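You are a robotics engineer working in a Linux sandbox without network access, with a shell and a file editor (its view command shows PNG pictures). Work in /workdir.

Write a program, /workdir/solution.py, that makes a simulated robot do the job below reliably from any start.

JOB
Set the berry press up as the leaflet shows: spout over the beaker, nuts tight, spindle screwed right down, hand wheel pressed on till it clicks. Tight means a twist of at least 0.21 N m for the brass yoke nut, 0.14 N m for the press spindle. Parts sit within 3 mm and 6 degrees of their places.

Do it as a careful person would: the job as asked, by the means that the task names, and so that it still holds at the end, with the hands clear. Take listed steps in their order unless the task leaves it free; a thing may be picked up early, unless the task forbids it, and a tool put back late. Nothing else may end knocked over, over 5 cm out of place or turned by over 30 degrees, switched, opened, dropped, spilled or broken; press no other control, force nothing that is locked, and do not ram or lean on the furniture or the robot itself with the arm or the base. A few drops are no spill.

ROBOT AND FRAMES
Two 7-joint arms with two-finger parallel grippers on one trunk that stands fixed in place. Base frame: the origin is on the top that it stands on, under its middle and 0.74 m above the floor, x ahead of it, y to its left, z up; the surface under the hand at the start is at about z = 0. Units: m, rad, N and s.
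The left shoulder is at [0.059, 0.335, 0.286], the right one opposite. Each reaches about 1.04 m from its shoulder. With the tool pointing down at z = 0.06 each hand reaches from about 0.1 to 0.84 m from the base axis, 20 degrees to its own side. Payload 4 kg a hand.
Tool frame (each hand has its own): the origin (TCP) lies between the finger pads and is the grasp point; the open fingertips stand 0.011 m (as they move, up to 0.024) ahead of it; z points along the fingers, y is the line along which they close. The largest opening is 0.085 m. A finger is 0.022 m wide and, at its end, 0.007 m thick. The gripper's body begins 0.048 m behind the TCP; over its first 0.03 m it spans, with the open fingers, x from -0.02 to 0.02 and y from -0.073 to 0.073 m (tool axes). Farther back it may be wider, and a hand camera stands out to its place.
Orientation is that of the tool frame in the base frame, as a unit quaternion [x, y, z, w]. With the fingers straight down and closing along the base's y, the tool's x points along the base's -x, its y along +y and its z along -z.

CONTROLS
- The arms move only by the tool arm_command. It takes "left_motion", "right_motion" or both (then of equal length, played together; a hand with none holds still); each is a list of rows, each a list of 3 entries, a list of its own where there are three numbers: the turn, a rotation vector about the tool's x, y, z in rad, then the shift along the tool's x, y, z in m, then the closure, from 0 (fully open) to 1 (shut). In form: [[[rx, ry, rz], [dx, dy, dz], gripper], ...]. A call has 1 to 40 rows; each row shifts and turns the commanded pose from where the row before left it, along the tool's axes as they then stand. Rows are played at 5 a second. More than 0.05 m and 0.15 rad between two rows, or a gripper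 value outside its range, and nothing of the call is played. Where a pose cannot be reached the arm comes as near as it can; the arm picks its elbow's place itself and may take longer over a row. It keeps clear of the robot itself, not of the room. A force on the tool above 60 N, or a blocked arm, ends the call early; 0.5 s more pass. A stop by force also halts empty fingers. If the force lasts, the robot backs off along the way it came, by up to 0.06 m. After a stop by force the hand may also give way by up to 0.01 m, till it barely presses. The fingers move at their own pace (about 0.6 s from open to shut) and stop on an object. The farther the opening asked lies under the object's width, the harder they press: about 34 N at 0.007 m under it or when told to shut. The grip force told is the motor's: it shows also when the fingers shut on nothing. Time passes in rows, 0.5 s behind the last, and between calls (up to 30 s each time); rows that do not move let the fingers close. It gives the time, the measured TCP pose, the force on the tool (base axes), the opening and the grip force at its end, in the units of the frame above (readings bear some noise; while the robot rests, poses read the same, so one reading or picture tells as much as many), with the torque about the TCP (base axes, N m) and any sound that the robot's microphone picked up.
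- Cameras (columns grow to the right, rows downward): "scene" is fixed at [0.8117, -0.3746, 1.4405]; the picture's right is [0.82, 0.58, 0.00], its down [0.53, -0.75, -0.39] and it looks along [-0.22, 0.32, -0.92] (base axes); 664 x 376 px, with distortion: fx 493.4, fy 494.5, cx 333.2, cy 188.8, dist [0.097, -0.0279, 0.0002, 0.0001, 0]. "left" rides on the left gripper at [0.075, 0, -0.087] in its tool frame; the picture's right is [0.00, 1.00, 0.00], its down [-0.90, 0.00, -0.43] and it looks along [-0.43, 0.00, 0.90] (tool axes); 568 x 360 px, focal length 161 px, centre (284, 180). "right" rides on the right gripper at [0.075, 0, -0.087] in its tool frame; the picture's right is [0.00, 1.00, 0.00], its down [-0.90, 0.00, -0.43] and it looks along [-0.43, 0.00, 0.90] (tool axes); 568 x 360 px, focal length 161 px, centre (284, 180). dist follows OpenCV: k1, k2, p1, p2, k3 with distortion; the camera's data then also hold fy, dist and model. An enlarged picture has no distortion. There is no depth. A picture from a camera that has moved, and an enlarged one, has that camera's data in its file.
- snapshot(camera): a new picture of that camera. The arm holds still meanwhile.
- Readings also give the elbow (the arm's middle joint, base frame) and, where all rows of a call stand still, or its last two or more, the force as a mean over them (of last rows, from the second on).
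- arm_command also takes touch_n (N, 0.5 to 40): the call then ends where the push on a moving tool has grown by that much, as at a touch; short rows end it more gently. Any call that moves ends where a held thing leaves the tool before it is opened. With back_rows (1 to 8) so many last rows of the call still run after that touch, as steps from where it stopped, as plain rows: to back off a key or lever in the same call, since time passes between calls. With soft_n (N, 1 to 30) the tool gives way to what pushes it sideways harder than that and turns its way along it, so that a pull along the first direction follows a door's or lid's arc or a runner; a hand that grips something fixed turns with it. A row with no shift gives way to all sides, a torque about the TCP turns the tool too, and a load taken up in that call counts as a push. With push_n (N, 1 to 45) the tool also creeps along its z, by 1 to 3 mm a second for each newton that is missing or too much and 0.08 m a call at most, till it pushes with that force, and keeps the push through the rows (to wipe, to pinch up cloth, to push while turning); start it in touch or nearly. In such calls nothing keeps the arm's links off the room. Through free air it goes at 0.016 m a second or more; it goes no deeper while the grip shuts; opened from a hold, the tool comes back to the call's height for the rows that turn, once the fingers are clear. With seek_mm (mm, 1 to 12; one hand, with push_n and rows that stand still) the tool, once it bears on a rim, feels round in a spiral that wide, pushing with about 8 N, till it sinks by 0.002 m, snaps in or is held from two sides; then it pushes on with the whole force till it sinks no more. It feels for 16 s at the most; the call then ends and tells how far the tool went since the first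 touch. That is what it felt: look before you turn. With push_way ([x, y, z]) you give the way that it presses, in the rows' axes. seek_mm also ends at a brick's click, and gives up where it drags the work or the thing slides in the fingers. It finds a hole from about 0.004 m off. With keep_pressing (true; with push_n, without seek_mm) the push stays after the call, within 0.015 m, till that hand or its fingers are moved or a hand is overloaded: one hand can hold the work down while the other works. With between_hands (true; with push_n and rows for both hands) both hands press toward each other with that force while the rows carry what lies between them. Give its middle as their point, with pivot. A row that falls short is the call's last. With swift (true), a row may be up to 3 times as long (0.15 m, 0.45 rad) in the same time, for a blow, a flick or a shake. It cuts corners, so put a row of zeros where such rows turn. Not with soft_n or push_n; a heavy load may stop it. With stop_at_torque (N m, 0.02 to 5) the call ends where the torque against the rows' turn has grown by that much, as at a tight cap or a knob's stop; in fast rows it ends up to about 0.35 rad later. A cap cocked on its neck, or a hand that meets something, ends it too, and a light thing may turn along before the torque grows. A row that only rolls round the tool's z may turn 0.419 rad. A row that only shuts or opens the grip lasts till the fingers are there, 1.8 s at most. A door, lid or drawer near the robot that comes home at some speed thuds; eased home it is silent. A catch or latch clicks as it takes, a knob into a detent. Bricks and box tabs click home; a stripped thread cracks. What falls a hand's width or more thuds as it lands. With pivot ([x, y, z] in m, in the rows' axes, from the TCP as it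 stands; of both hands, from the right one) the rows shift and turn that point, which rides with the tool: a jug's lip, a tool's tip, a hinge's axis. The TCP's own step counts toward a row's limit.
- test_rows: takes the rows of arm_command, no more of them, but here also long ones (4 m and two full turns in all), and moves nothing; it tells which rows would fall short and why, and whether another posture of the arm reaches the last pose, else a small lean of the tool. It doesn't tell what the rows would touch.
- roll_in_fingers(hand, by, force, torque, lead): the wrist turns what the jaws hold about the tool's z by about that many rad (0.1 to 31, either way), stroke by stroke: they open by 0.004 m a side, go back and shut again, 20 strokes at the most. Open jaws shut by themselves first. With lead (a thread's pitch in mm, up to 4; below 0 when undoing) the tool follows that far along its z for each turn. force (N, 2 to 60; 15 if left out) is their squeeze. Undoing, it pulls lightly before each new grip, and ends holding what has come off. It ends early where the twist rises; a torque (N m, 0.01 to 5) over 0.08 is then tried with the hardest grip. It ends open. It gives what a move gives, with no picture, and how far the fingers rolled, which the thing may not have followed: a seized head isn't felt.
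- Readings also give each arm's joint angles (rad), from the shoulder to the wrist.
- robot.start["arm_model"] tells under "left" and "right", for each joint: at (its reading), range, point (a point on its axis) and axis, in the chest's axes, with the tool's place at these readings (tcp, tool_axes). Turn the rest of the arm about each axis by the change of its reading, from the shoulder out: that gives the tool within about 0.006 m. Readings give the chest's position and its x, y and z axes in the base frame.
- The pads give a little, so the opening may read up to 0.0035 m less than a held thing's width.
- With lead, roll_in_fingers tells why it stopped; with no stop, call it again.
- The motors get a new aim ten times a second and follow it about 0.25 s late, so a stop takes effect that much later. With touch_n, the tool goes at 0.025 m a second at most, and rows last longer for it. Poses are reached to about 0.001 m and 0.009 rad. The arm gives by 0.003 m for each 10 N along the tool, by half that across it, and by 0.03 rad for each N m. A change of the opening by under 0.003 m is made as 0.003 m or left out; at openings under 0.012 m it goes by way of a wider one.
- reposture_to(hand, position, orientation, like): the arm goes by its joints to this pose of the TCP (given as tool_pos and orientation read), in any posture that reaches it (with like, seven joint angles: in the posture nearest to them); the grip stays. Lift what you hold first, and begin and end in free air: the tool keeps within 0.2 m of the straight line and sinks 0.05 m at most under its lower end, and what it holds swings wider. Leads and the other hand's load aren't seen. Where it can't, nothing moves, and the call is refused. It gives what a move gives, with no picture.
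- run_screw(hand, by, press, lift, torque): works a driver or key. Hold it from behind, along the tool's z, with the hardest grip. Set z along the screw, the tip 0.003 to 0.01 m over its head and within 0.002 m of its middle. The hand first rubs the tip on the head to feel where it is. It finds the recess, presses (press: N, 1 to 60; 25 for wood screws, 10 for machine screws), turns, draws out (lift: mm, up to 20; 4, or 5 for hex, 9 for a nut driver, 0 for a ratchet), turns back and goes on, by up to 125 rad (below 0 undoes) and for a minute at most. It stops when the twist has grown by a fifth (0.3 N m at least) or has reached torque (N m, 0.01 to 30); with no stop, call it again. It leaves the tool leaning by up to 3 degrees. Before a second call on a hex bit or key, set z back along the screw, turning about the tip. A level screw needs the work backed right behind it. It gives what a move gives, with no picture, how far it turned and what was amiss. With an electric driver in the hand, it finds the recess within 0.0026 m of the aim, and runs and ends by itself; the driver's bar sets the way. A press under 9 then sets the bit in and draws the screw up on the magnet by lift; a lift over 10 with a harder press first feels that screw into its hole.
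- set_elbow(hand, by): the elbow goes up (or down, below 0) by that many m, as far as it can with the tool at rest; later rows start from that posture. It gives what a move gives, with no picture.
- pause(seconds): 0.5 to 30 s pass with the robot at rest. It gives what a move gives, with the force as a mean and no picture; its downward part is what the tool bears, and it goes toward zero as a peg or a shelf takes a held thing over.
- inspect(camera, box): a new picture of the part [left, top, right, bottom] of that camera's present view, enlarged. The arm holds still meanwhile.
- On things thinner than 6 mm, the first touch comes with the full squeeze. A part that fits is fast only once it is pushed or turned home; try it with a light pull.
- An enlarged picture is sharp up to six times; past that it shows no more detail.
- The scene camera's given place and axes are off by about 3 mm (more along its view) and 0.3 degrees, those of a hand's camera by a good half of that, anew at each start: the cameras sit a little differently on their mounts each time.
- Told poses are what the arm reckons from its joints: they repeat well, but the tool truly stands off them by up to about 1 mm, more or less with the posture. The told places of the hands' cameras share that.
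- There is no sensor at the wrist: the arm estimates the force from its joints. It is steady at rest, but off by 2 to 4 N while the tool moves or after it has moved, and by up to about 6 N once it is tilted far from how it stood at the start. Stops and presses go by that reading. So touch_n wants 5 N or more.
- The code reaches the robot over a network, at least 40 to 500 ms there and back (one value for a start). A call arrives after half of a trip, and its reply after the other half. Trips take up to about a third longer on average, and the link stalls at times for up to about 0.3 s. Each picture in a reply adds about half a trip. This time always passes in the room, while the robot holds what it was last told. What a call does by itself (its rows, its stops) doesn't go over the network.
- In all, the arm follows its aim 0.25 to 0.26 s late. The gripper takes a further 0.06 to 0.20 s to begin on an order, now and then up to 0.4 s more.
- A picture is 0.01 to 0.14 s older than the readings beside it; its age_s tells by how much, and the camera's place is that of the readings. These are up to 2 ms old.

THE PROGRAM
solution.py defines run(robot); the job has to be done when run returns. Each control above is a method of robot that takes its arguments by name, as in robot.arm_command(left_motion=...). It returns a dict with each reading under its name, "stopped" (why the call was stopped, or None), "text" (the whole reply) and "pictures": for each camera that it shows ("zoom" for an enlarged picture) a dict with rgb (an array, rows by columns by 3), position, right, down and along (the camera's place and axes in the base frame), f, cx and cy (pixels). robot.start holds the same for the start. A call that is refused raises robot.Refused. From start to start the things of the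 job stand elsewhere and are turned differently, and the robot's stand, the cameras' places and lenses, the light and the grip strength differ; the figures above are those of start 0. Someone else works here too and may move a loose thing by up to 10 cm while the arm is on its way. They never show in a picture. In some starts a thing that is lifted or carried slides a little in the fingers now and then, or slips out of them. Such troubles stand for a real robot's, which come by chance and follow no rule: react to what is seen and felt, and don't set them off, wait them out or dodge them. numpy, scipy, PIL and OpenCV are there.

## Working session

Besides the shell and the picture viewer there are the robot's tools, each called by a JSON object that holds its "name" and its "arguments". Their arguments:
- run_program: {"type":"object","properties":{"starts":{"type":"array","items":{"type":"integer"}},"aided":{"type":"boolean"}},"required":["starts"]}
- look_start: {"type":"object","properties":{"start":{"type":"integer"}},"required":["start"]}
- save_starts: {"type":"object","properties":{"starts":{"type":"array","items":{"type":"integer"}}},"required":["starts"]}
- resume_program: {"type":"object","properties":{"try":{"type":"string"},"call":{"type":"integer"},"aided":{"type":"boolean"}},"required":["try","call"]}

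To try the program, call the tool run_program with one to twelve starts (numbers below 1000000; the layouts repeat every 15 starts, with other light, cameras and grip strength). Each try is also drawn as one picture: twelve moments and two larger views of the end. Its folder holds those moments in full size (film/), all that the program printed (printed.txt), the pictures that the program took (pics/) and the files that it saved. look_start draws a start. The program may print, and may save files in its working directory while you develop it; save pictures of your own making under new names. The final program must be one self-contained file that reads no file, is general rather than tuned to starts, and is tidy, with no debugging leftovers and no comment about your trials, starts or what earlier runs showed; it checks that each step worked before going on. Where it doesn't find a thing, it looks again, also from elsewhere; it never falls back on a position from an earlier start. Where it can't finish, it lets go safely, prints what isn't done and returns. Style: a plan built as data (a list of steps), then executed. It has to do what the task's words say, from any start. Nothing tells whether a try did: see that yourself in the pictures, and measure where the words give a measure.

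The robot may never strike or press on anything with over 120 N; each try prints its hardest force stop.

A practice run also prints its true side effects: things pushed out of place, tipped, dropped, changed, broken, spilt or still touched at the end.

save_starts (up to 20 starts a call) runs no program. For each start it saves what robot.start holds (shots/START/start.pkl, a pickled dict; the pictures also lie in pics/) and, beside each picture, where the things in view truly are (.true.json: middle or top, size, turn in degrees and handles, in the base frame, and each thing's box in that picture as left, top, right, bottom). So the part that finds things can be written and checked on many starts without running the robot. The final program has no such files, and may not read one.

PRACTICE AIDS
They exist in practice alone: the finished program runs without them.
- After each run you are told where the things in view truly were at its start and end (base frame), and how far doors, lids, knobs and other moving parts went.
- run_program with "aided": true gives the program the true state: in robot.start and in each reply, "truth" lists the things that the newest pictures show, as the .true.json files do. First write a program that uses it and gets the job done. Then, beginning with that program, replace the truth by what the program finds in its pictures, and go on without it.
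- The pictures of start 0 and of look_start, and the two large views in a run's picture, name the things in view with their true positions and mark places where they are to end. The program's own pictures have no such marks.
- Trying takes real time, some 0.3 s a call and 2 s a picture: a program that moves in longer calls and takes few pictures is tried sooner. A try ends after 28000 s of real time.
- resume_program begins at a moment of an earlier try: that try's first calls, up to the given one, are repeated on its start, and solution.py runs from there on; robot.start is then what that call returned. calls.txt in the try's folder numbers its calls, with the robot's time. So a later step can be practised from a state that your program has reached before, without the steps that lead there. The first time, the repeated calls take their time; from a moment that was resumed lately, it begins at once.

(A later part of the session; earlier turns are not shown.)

View /workdir/runs/048_start137/film.png

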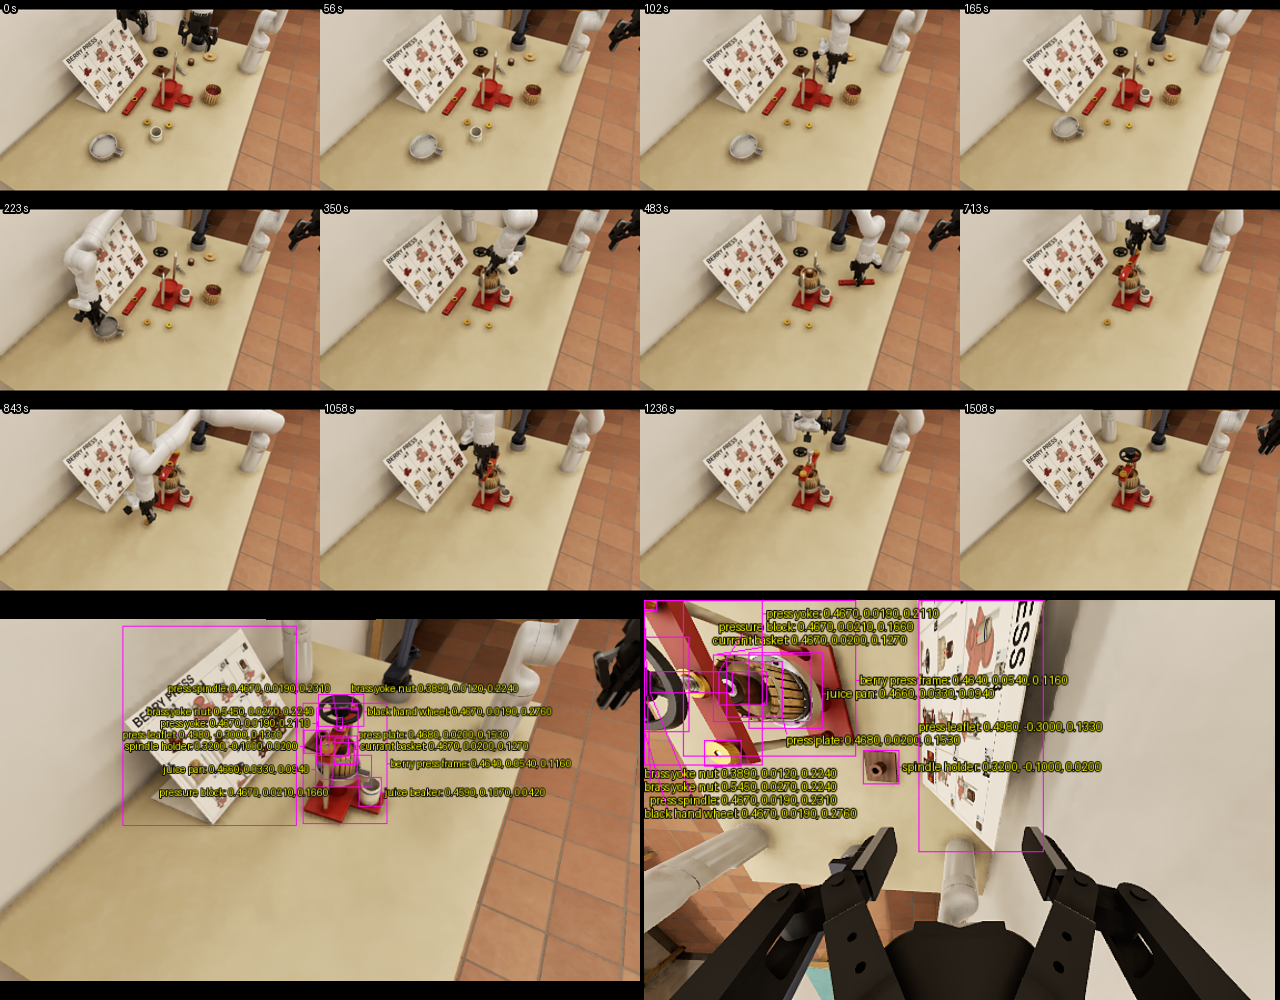

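```bash
cd /workdir
cmp solution.py dev/final_v2.py && echo same
```

```text
same
```

{"name": "run_program", "arguments": {"starts": [148,149,150,151,152,153,154,163,164,165]}}

```text
start 148: the program ran to its end; ended at 1319 s after 591 calls; force stops 0; side effects: none; picture: runs/049_start148/film.png
truly, at the start (base frame, m): berry press frame middle [0.492, 0.064, 0.116], turned 98.0 degrees; juice beaker middle [0.427, -0.214, 0.028], turned 61.0 degrees; juice pan middle [0.183, -0.104, 0.016], turned 172.0 degrees; currant basket middle [0.707, 0.0, 0.038], turned 178.0 degrees; press plate middle [0.672, -0.213, 0.014], turned 161.0 degrees; pressure block middle [0.842, 0.13, 0.015], turned 121.0 degrees; press yoke middle [0.184, 0.237, 0.011], turned -96.0 degrees; brass yoke nut middle [0.354, -0.012, 0.009], turned 176.0 degrees; brass yoke nut middle [0.354, 0.096, 0.009], turned 158.0 degrees; press spindle middle [0.731, 0.095, 0.015], turned -50.0 degrees; black hand wheel middle [0.846, -0.01, 0.014], turned 171.0 degrees; press leaflet middle [0.486, 0.316, 0.133], turned 0.0 degrees
truly, at the end (base frame, m): berry press frame middle [0.492, 0.064, 0.116], turned 98.0 degrees; juice beaker middle [0.543, 0.072, 0.042], turned 69.0 degrees; juice pan middle [0.47, 0.061, 0.094], turned 98.0 degrees; currant basket middle [0.457, 0.06, 0.127], turned 156.0 degrees; press plate middle [0.458, 0.06, 0.153], turned -160.0 degrees; pressure block middle [0.458, 0.059, 0.166], turned 99.0 degrees; press yoke middle [0.456, 0.06, 0.211], turned -82.0 degrees; brass yoke nut middle [0.446, 0.137, 0.224], turned -123.0 degrees; brass yoke nut middle [0.468, -0.018, 0.224], turned 53.0 degrees; press spindle middle [0.456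, 0.06, 0.231], turned 117.0 degrees; black hand wheel middle [0.456, 0.06, 0.276], turned -165.0 degrees; press leaflet middle [0.486, 0.316, 0.133], turned 0.0 degrees
done: stand the beaker in its ring
done: set the pan on the frame, spout over the beaker
done: set the basket in the pan
done: lay the plate in the basket
done: set the block on the plate
done: set the yoke on the posts
done: start the first nut
done: tighten the first nut
done: start the second nut
done: tighten the second nut
done: stand the spindle in the yoke
done: screw the spindle right down
done: set the hand wheel on the spindle
done: press the hand wheel on till it clicks

start 149: the program ran to its end; ended at 1493 s after 625 calls; force stops 0; side effects: none; picture: runs/049_start149/film.png
truly, at the start (base frame, m): berry press frame middle [0.49, 0.015, 0.116], turned 180.0 degrees; juice beaker middle [0.628, 0.083, 0.028], turned 177.0 degrees; juice pan middle [0.866, -0.005, 0.016], turned -80.0 degrees; currant basket middle [0.302, 0.104, 0.038], turned -8.0 degrees; press plate middle [0.134, 0.088, 0.014], turned -28.0 degrees; pressure block middle [0.147, -0.006, 0.015], turned 175.0 degrees; press yoke middle [0.637, -0.149, 0.011], turned -8.0 degrees; brass yoke nut middle [0.646, -0.062, 0.009], turned 139.0 degrees; brass yoke nut middle [0.437, -0.133, 0.009], turned 72.0 degrees; press spindle middle [0.293, -0.102, 0.018], turned 29.0 degrees; black hand wheel middle [0.184, -0.188, 0.014], turned -146.0 degrees; press leaflet middle [0.484, -0.307, 0.133], turned 177.0 degrees; spindle holder middle [0.32, -0.1, 0.02], turned -180.0 degrees
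truly, at the end (base frame, m): berry press frame middle [0.49, 0.015, 0.116], turned 180.0 degrees; juice beaker middle [0.49, 0.068, 0.042], turned 117.0 degrees; juice pan middle [0.49, -0.007, 0.094], turned 180.0 degrees; currant basket middle [0.49, -0.02, 0.127], turned -53.0 degrees; press plate middle [0.491, -0.02, 0.153], turned 47.0 degrees; pressure block middle [0.492, -0.02, 0.166], turned 160.0 degrees; press yoke middle [0.489, -0.02, 0.211], turned 0.0 degrees; brass yoke nut middle [0.568, -0.02, 0.224], turned 84.0 degrees; brass yoke nut middle [0.412, -0.02, 0.224], turned 78.0 degrees; press spindle middle [0.489, -0.02, 0.231], turned 142.0 degrees; black hand wheel middle [0.489, -0.02, 0.276], turned -71.0 degrees; press leaflet middle [0.484, -0.307, 0.133], turned 177.0 degrees; spindle holder middle [0.32, -0.1, 0.02], turned -180.0 degrees
done: stand the beaker in its ring
done: set the pan on the frame, spout over the beaker
done: set the basket in the pan
  the press plate is not where it was seen
done: lay the plate in the basket
done: set the block on the plate
done: set the yoke on the posts
done: start the first nut
done: tighten the first nut
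done: start the second nut
done: tighten the second nut
done: stand the spindle in the yoke
done: screw the spindle right down
done: set the hand wheel on the spindle
done: press the hand wheel on till it clicks

start 150: the program ran to its end; ended at 1714 s after 781 calls; force stops 0; side effects: none; picture: runs/049_start150/film.png
truly, at the start (base frame, m): berry press frame middle [0.516, -0.018, 0.116], turned -1.0 degrees; juice beaker middle [0.255, -0.109, 0.028], turned -170.0 degrees; juice pan middle [0.214, 0.044, 0.016], turned -167.0 degrees; currant basket middle [0.486, -0.195, 0.038], turned 44.0 degrees; press plate middle [0.645, -0.179, 0.014], turned -62.0 degrees; pressure block middle [0.535, 0.131, 0.015], turned -34.0 degrees; press yoke middle [0.2, 0.251, 0.011], turned 5.0 degrees; brass yoke nut middle [0.361, -0.004, 0.009], turned -129.0 degrees; brass yoke nut middle [0.437, 0.119, 0.009], turned -179.0 degrees; press spindle middle [0.72, 0.145, 0.011], turned -117.0 degrees; black hand wheel middle [0.929, 0.08, 0.014], turned -128.0 degrees; press leaflet middle [0.548, 0.319, 0.133], turned 0.0 degrees; spindle holder middle [0.744, 0.039, 0.02], turned 1.0 degrees
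truly, at the end (base frame, m): berry press frame middle [0.516, -0.018, 0.116], turned -1.0 degrees; juice beaker middle [0.516, -0.072, 0.042], turned -173.0 degrees; juice pan middle [0.517, 0.004, 0.094], turned -1.0 degrees; currant basket middle [0.517, 0.018, 0.127], turned 30.0 degrees; press plate middle [0.517, 0.017, 0.153], turned -33.0 degrees; pressure block middle [0.518, 0.018, 0.166], turned -35.0 degrees; press yoke middle [0.518, 0.017, 0.211], turned -1.0 degrees; brass yoke nut middle [0.595, 0.015, 0.224], turned -56.0 degrees; brass yoke nut middle [0.439, 0.019, 0.224], turned 111.0 degrees; press spindle middle [0.518, 0.017, 0.231], turned 63.0 degrees; black hand wheel middle [0.518, 0.017, 0.276], turned -145.0 degrees; press leaflet middle [0.548, 0.319, 0.133], turned 0.0 degrees
  the beaker is not where it was seen
done: stand the beaker in its ring
  the juice pan needs another grip
done: set the pan on the frame, spout over the beaker
done: set the basket in the pan
done: lay the plate in the basket
done: set the block on the plate
done: set the yoke on the posts
  the nut slipped out of the fingers
done: start the first nut
done: tighten the first nut
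done: start the second nut
done: tighten the second nut
  the spindle slipped out of the fingers
done: stand the spindle in the yoke
done: screw the spindle right down
done: set the hand wheel on the spindle
done: press the hand wheel on till it clicks

start 151: the program ran to its end; ended at 1379 s after 652 calls; force stops 0; side effects: none; picture: runs/049_start151/film.png
truly, at the start (base frame, m): berry press frame middle [0.485, 0.031, 0.116], turned -177.0 degrees; juice beaker middle [0.567, -0.13, 0.028], turned 42.0 degrees; juice pan middle [0.18, -0.139, 0.016], turned -36.0 degrees; currant basket middle [0.518, -0.233, 0.038], turned 87.0 degrees; press plate middle [0.681, -0.274, 0.014], turned 3.0 degrees; pressure block middle [0.741, -0.152, 0.015], turned -91.0 degrees; press yoke middle [0.161, 0.125, 0.011], turned -8.0 degrees; brass yoke nut middle [0.372, -0.122, 0.009], turned -55.0 degrees; brass yoke nut middle [0.334, 0.037, 0.009], turned -179.0 degrees; press spindle middle [0.728, 0.094, 0.015], turned 176.0 degrees; black hand wheel middle [0.918, 0.1, 0.014], turned -165.0 degrees; press leaflet middle [0.51, 0.309, 0.133], turned 0.0 degrees; spindle holder middle [0.728, 0.041, 0.02], turned 25.0 degrees
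truly, at the end (base frame, m): berry press frame middle [0.485, 0.031, 0.116], turned -177.0 degrees; juice beaker middle [0.483, 0.083, 0.042], turned 89.0 degrees; juice pan middle [0.486, 0.009, 0.094], turned -176.0 degrees; currant basket middle [0.487, -0.003, 0.127], turned 90.0 degrees; press plate middle [0.487, -0.004, 0.153], turned 36.0 degrees; pressure block middle [0.486, -0.003, 0.166], turned -58.0 degrees; press yoke middle [0.488, -0.004, 0.211], turned 3.0 degrees; brass yoke nut middle [0.565, 0.0, 0.224], turned -15.0 degrees; brass yoke nut middle [0.409, -0.007, 0.224], turned 86.0 degrees; press spindle middle [0.488, -0.004, 0.231], turned -43.0 degrees; black hand wheel middle [0.488, -0.004, 0.276], turned 169.0 degrees; press leaflet middle [0.51, 0.309, 0.133], turned 0.0 degrees
done: stand the beaker in its ring
  the juice pan slipped out of the fingers
done: set the pan on the frame, spout over the beaker
done: set the basket in the pan
done: lay the plate in the basket
done: set the block on the plate
done: set the yoke on the posts
done: start the first nut
done: tighten the first nut
done: start the second nut
done: tighten the second nut
done: stand the spindle in the yoke
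done: screw the spindle right down
done: set the hand wheel on the spindle
done: press the hand wheel on till it clicks

start 152: the program ran to its end; ended at 1301 s after 543 calls; force stops 0; side effects: none; picture: runs/049_start152/film.png
truly, at the start (base frame, m): berry press frame middle [0.464, 0.054, 0.116], turned -174.0 degrees; juice beaker middle [0.714, 0.082, 0.028], turned -34.0 degrees; juice pan middle [0.859, -0.075, 0.016], turned -172.0 degrees; currant basket middle [0.384, 0.222, 0.038], turned 111.0 degrees; press plate middle [0.068, 0.106, 0.014], turned -86.0 degrees; pressure block middle [0.175, 0.025, 0.015], turned -43.0 degrees; press yoke middle [0.58, -0.116, 0.011], turned 2.0 degrees; brass yoke nut middle [0.634, 0.106, 0.009], turned 5.0 degrees; brass yoke nut middle [0.667, 0.008, 0.009], turned 60.0 degrees; press spindle middle [0.261, -0.006, 0.011], turned 150.0 degrees; black hand wheel middle [0.162, -0.189, 0.014], turned 83.0 degrees; press leaflet middle [0.498, -0.3, 0.133], turned -179.0 degrees; spindle holder middle [0.32, -0.1, 0.02], turned 180.0 degrees
truly, at the end (base frame, m): berry press frame middle [0.464, 0.054, 0.116], turned -174.0 degrees; juice beaker middle [0.458, 0.107, 0.042], turned -89.0 degrees; juice pan middle [0.466, 0.032, 0.094], turned -175.0 degrees; currant basket middle [0.467, 0.02, 0.127], turned 56.0 degrees; press plate middle [0.467, 0.02, 0.153], turned 144.0 degrees; pressure block middle [0.467, 0.02, 0.166], turned -68.0 degrees; press yoke middle [0.467, 0.02, 0.211], turned 6.0 degrees; brass yoke nut middle [0.389, 0.012, 0.224], turned -43.0 degrees; brass yoke nut middle [0.545, 0.027, 0.224], turned 80.0 degrees; press spindle middle [0.467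, 0.02, 0.231], turned 123.0 degrees; black hand wheel middle [0.467, 0.02, 0.276], turned 178.0 degrees; press leaflet middle [0.498, -0.3, 0.133], turned -179.0 degrees; spindle holder middle [0.32, -0.1, 0.02], turned 180.0 degrees
done: stand the beaker in its ring
done: set the pan on the frame, spout over the beaker
done: set the basket in the pan
done: lay the plate in the basket
done: set the block on the plate
done: set the yoke on the posts
done: start the first nut
done: tighten the first nut
done: start the second nut
done: tighten the second nut
done: stand the spindle in the yoke
done: screw the spindle right down
done: set the hand wheel on the spindle
done: press the hand wheel on till it clicks

start 153: the program ran to its end; ended at 1556 s after 667 calls; force stops 0; side effects: none; picture: runs/049_start153/film.png
truly, at the start (base frame, m): berry press frame middle [0.59, 0.015, 0.116], turned 180.0 degrees; juice beaker middle [0.817, 0.038, 0.028], turned -162.0 degrees; juice pan middle [0.938, -0.008, 0.016], turned -11.0 degrees; currant basket middle [0.373, 0.063, 0.038], turned -84.0 degrees; press plate middle [0.501, 0.185, 0.014], turned 106.0 degrees; pressure block middle [0.28, 0.121, 0.015], turned 76.0 degrees; press yoke middle [0.597, -0.157, 0.011], turned -160.0 degrees; brass yoke nut middle [0.722, 0.092, 0.009], turned 6.0 degrees; brass yoke nut middle [0.761, -0.136, 0.009], turned 107.0 degrees; press spindle middle [0.385, -0.159, 0.011], turned 94.0 degrees; black hand wheel middle [0.266, -0.188, 0.014], turned 91.0 degrees; spindle holder middle [0.42, -0.1, 0.02], turned 180.0 degrees; press leaflet middle [0.59, -0.321, 0.133], turned 179.0 degrees
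truly, at the end (base frame, m): berry press frame middle [0.59, 0.015, 0.116], turned 180.0 degrees; juice beaker middle [0.59, 0.068, 0.042], turned 150.0 degrees; juice pan middle [0.59, -0.007, 0.094], turned -180.0 degrees; currant basket middle [0.59, -0.02, 0.127], turned -129.0 degrees; press plate middle [0.59, -0.019, 0.153], turned 105.0 degrees; pressure block middle [0.591, -0.019, 0.166], turned 31.0 degrees; press yoke middle [0.591, -0.02, 0.211], turned -179.0 degrees; brass yoke nut middle [0.668, -0.02, 0.224], turned -14.0 degrees; brass yoke nut middle [0.512, -0.02, 0.224], turned 84.0 degrees; press spindle middle [0.591, -0.02, 0.231], turned 68.0 degrees; black hand wheel middle [0.591, -0.02, 0.276], turned 119.0 degrees; press leaflet middle [0.59, -0.321, 0.133], turned 179.0 degrees; spindle holder middle [0.42, -0.1, 0.02], turned 180.0 degrees
done: stand the beaker in its ring
  the juice pan is not where it was seen
done: set the pan on the frame, spout over the beaker
done: set the basket in the pan
done: lay the plate in the basket
done: set the block on the plate
done: set the yoke on the posts
done: start the first nut
done: tighten the first nut
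done: start the second nut
done: tighten the second nut
done: stand the spindle in the yoke
done: screw the spindle right down
done: set the hand wheel on the spindle
done: press the hand wheel on till it clicks

start 154: the program ran to its end; ended at 1421 s after 628 calls; force stops 0; side effects: none; picture: runs/049_start154/film.png
truly, at the start (base frame, m): berry press frame middle [0.427, -0.058, 0.116], turned -101.0 degrees; juice beaker middle [0.205, -0.002, 0.028], turned -65.0 degrees; juice pan middle [0.355, 0.275, 0.016], turned -102.0 degrees; currant basket middle [0.189, -0.197, 0.038], turned -137.0 degrees; press plate middle [0.212, -0.347, 0.014], turned -143.0 degrees; pressure block middle [0.393, -0.367, 0.015], turned -90.0 degrees; press yoke middle [0.603, 0.257, 0.011], turned 117.0 degrees; brass yoke nut middle [0.289, 0.041, 0.009], turned 95.0 degrees; brass yoke nut middle [0.443, 0.121, 0.009], turned -39.0 degrees; press spindle middle [0.488, -0.264, 0.015], turned -44.0 degrees; black hand wheel middle [0.534, -0.401, 0.014], turned -83.0 degrees; spindle holder middle [0.45, -0.23, 0.02], turned -90.0 degrees; press leaflet middle [0.669, -0.093, 0.133], turned -88.0 degrees
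truly, at the end (base frame, m): berry press frame middle [0.427, -0.058, 0.116], turned -101.0 degrees; juice beaker middle [0.375, -0.048, 0.042], turned -11.0 degrees; juice pan middle [0.449, -0.062, 0.094], turned -101.0 degrees; currant basket middle [0.462, -0.065, 0.127], turned -148.0 degrees; press plate middle [0.462, -0.064, 0.153], turned -94.0 degrees; pressure block middle [0.462, -0.064, 0.166], turned -70.0 degrees; press yoke middle [0.461, -0.064, 0.211], turned 79.0 degrees; brass yoke nut middle [0.476, 0.012, 0.224], turned 92.0 degrees; brass yoke nut middle [0.446, -0.141, 0.224], turned -94.0 degrees; press spindle middle [0.461, -0.064, 0.231], turned 77.0 degrees; black hand wheel middle [0.461, -0.064, 0.276], turned -30.0 degrees
  the beaker slipped out of the fingers
done: stand the beaker in its ring
done: set the pan on the frame, spout over the beaker
done: set the basket in the pan
done: lay the plate in the basket
done: set the block on the plate
done: set the yoke on the posts
done: start the first nut
done: tighten the first nut
done: start the second nut
done: tighten the second nut
done: stand the spindle in the yoke
done: screw the spindle right down
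done: set the hand wheel on the spindle
done: press the hand wheel on till it clicks

start 163: the program ran to its end; ended at 1358 s after 628 calls; force stops 0; side effects: none; picture: runs/049_start163/film.png
truly, at the start (base frame, m): berry press frame middle [0.492, 0.064, 0.116], turned 98.0 degrees; juice beaker middle [0.427, -0.214, 0.028], turned 61.0 degrees; juice pan middle [0.183, -0.104, 0.016], turned 172.0 degrees; currant basket middle [0.707, 0.0, 0.038], turned 178.0 degrees; press plate middle [0.672, -0.213, 0.014], turned 161.0 degrees; pressure block middle [0.842, 0.13, 0.015], turned 121.0 degrees; press yoke middle [0.184, 0.237, 0.011], turned -96.0 degrees; brass yoke nut middle [0.354, -0.012, 0.009], turned 176.0 degrees; brass yoke nut middle [0.354, 0.096, 0.009], turned 158.0 degrees; press spindle middle [0.731, 0.095, 0.015], turned -50.0 degrees; black hand wheel middle [0.846, -0.01, 0.014], turned 171.0 degrees; press leaflet middle [0.486, 0.316, 0.133], turned 0.0 degrees; spindle holder middle [0.68, 0.1, 0.02], turned 0.0 degrees
truly, at the end (base frame, m): berry press frame middle [0.492, 0.064, 0.116], turned 98.0 degrees; juice beaker middle [0.545, 0.071, 0.042], turned 69.0 degrees; juice pan middle [0.47, 0.061, 0.094], turned 98.0 degrees; currant basket middle [0.457, 0.059, 0.127], turned 82.0 degrees; press plate middle [0.457, 0.059, 0.153], turned -176.0 degrees; pressure block middle [0.458, 0.059, 0.166], turned 114.0 degrees; press yoke middle [0.457, 0.06, 0.211], turned -82.0 degrees; brass yoke nut middle [0.446, 0.137, 0.224], turned -124.0 degrees; brass yoke nut middle [0.468, -0.018, 0.224], turned 53.0 degrees; press spindle middle [0.457, 0.06, 0.231], turned 117.0 degrees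; black hand wheel middle [0.457, 0.06, 0.276], turned -166.0 degrees; press leaflet middle [0.486, 0.316, 0.133], turned 0.0 degrees
done: stand the beaker in its ring
done: set the pan on the frame, spout over the beaker
done: set the basket in the pan
  the press plate is not where it was seen
done: lay the plate in the basket
done: set the block on the plate
done: set the yoke on the posts
done: start the first nut
done: tighten the first nut
done: start the second nut
done: tighten the second nut
done: stand the spindle in the yoke
done: screw the spindle right down
done: set the hand wheel on the spindle
done: press the hand wheel on till it clicks

start 164: the program ran to its end; ended at 1441 s after 629 calls; force stops 0; side effects: none; picture: runs/049_start164/film.png
truly, at the start (base frame, m): berry press frame middle [0.49, 0.015, 0.116], turned 180.0 degrees; juice beaker middle [0.628, 0.083, 0.028], turned 177.0 degrees; juice pan middle [0.866, -0.005, 0.016], turned -80.0 degrees; currant basket middle [0.302, 0.104, 0.038], turned -8.0 degrees; press plate middle [0.134, 0.088, 0.014], turned -28.0 degrees; pressure block middle [0.147, -0.006, 0.015], turned 175.0 degrees; press yoke middle [0.637, -0.149, 0.011], turned -8.0 degrees; brass yoke nut middle [0.646, -0.062, 0.009], turned 139.0 degrees; brass yoke nut middle [0.437, -0.133, 0.009], turned 72.0 degrees; press spindle middle [0.293, -0.102, 0.018], turned 29.0 degrees; black hand wheel middle [0.184, -0.188, 0.014], turned -146.0 degrees; press leaflet middle [0.484, -0.307, 0.133], turned 177.0 degrees; spindle holder middle [0.32, -0.1, 0.02], turned -180.0 degrees
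truly, at the end (base frame, m): berry press frame middle [0.49, 0.015, 0.116], turned 180.0 degrees; juice beaker middle [0.491, 0.068, 0.042], turned 117.0 degrees; juice pan middle [0.49, -0.007, 0.094], turned -180.0 degrees; currant basket middle [0.49, -0.02, 0.127], turned -53.0 degrees; press plate middle [0.49, -0.02, 0.153], turned 2.0 degrees; pressure block middle [0.49, -0.02, 0.166], turned 160.0 degrees; press yoke middle [0.49, -0.02, 0.211], turned 0.0 degrees; brass yoke nut middle [0.568, -0.02, 0.224], turned 95.0 degrees; brass yoke nut middle [0.412, -0.02, 0.224], turned 78.0 degrees; press spindle middle [0.49, -0.02, 0.231], turned -54.0 degrees; black hand wheel middle [0.49, -0.02, 0.276], turned -71.0 degrees; press leaflet middle [0.484, -0.307, 0.133], turned 177.0 degrees; spindle holder middle [0.32, -0.1, 0.02], turned 180.0 degrees
done: stand the beaker in its ring
done: set the pan on the frame, spout over the beaker
done: set the basket in the pan
done: lay the plate in the basket
done: set the block on the plate
done: set the yoke on the posts
done: start the first nut
done: tighten the first nut
  the nut is not where it was seen
done: start the second nut
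done: tighten the second nut
done: stand the spindle in the yoke
done: screw the spindle right down
done: set the hand wheel on the spindle
done: press the hand wheel on till it clicks

start 165: the program ran to its end; ended at 1402 s after 638 calls; force stops 0; side effects: none; picture: runs/049_start165/film.png
truly, at the start (base frame, m): berry press frame middle [0.516, -0.018, 0.116], turned -1.0 degrees; juice beaker middle [0.255, -0.109, 0.028], turned -170.0 degrees; juice pan middle [0.214, 0.044, 0.016], turned -167.0 degrees; currant basket middle [0.486, -0.195, 0.038], turned 44.0 degrees; press plate middle [0.645, -0.179, 0.014], turned -62.0 degrees; pressure block middle [0.535, 0.131, 0.015], turned -34.0 degrees; press yoke middle [0.2, 0.251, 0.011], turned 5.0 degrees; brass yoke nut middle [0.361, -0.004, 0.009], turned -129.0 degrees; brass yoke nut middle [0.437, 0.119, 0.009], turned -179.0 degrees; press spindle middle [0.72, 0.145, 0.011], turned -117.0 degrees; black hand wheel middle [0.929, 0.08, 0.014], turned -128.0 degrees; press leaflet middle [0.548, 0.319, 0.133], turned 0.0 degrees
truly, at the end (base frame, m): berry press frame middle [0.516, -0.018, 0.116], turned -1.0 degrees; juice beaker middle [0.516, -0.071, 0.042], turned 173.0 degrees; juice pan middle [0.517, 0.004, 0.094], turned -1.0 degrees; currant basket middle [0.517, 0.017, 0.127], turned 42.0 degrees; press plate middle [0.518, 0.017, 0.153], turned -34.0 degrees; pressure block middle [0.518, 0.017, 0.166], turned -35.0 degrees; press yoke middle [0.518, 0.017, 0.211], turned -2.0 degrees; brass yoke nut middle [0.595, 0.015, 0.224], turned -46.0 degrees; brass yoke nut middle [0.439, 0.018, 0.224], turned 119.0 degrees; press spindle middle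 [0.518, 0.017, 0.231], turned 54.0 degrees; black hand wheel middle [0.518, 0.017, 0.276], turned -145.0 degrees; press leaflet middle [0.548, 0.319, 0.133], turned 0.0 degrees
done: stand the beaker in its ring
done: set the pan on the frame, spout over the beaker
done: set the basket in the pan
done: lay the plate in the basket
done: set the block on the plate
  the yoke is not where it was seen
done: set the yoke on the posts
done: start the first nut
done: tighten the first nut
done: start the second nut
done: tighten the second nut
done: stand the spindle in the yoke
done: screw the spindle right down
done: set the hand wheel on the spindle
done: press the hand wheel on till it clicks
```

```bash
cd /workdir; python3 - <<'E'
s=open('/tmp/chk.py').read()
a=s.index('D={'); b=s.index('W=[')
new='''D={148:[(.492,.064,98),(.543,.072),(.47,.061,98),(.457,.06),(.458,.06),(.458,.059),(.456,.06,-82),(.446,.137),(.468,-.018),(.456,.06),(.456,.06)],
149:[(.49,.015,180),(.49,.068),(.49,-.007,180),(.49,-.02),(.491,-.02),(.492,-.02),(.489,-.02,0),(.568,-.02),(.412,-.02),(.489,-.02),(.489,-.02)],
150:[(.516,-.018,-1),(.516,-.072),(.517,.004,-1),(.517,.018),(.517,.017),(.518,.018),(.518,.017,-1),(.595,.015),(.439,.019),(.518,.017),(.518,.017)],
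151:[(.485,.031,-177),(.483,.083),(.486,.009,-176),(.487,-.003),(.487,-.004),(.486,-.003),(.488,-.004,3),(.565,0),(.409,-.007),(.488,-.004),(.488,-.004)],
152:[(.464,.054,-174),(.458,.107),(.466,.032,-175),(.467,.02),(.467,.02),(.467,.02),(.467,.02,6),(.389,.012),(.545,.027),(.467,.02),(.467,.02)],
153:[(.59,.015,180),(.59,.068),(.59,-.007,-180),(.59,-.02),(.59,-.019),(.591,-.019),(.591,-.02,-179),(.668,-.02),(.512,-.02),(.591,-.02),(.591,-.02)],
154:[(.427,-.058,-101),(.375,-.048),(.449,-.062,-101),(.462,-.065),(.462,-.064),(.462,-.064),(.461,-.064,79),(.476,.012),(.446,-.141),(.461,-.064),(.461,-.064)],
163:[(.492,.064,98),(.545,.071),(.47,.061,98),(.457,.059),(.457,.059),(.458,.059),(.457,.06,-82),(.446,.137),(.468,-.018),(.457,.06),(.457,.06)],
164:[(.49,.015,180),(.491,.068),(.49,-.007,-180),(.49,-.02),(.49,-.02),(.49,-.02),(.49,-.02,0),(.568,-.02),(.412,-.02),(.49,-.02),(.49,-.02)],
165:[(.516,-.018,-1),(.516,-.071),(.517,.004,-1),(.517,.017),(.518,.017),(.518,.017),(.518,.017,-2),(.595,.015),(.439,.018),(.518,.017),(.518,.017)]}
'''
exec(s[:a]+new+s[b:])
E
cmp solution.py dev/final_v2.py && echo "solution.py is the tested file"; grep -c "slipped" runs/04[89]_*/printed.txt | grep -v ":0"
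```

```text
148 worst mm 1.6 pan deg 0 yoke deg 0
149 worst mm 2.0 pan deg 0 yoke deg 0
150 worst mm 1.7 pan deg 0 yoke deg 0
151 worst mm 1.3 pan deg 1 yoke deg 0
152 worst mm 1.5 pan deg -1 yoke deg 0
153 worst mm 1.4 pan deg 0 yoke deg 1
154 worst mm 0.9 pan deg 0 yoke deg 0
163 worst mm 0.9 pan deg 0 yoke deg 0
164 worst mm 1.0 pan deg 0 yoke deg 0
165 worst mm 1.4 pan deg 0 yoke deg -1
solution.py is the tested file
runs/048_start136/printed.txt:2
runs/049_start150/printed.txt:2
runs/049_start151/printed.txt:1
runs/049_start154/printed.txt:1
```

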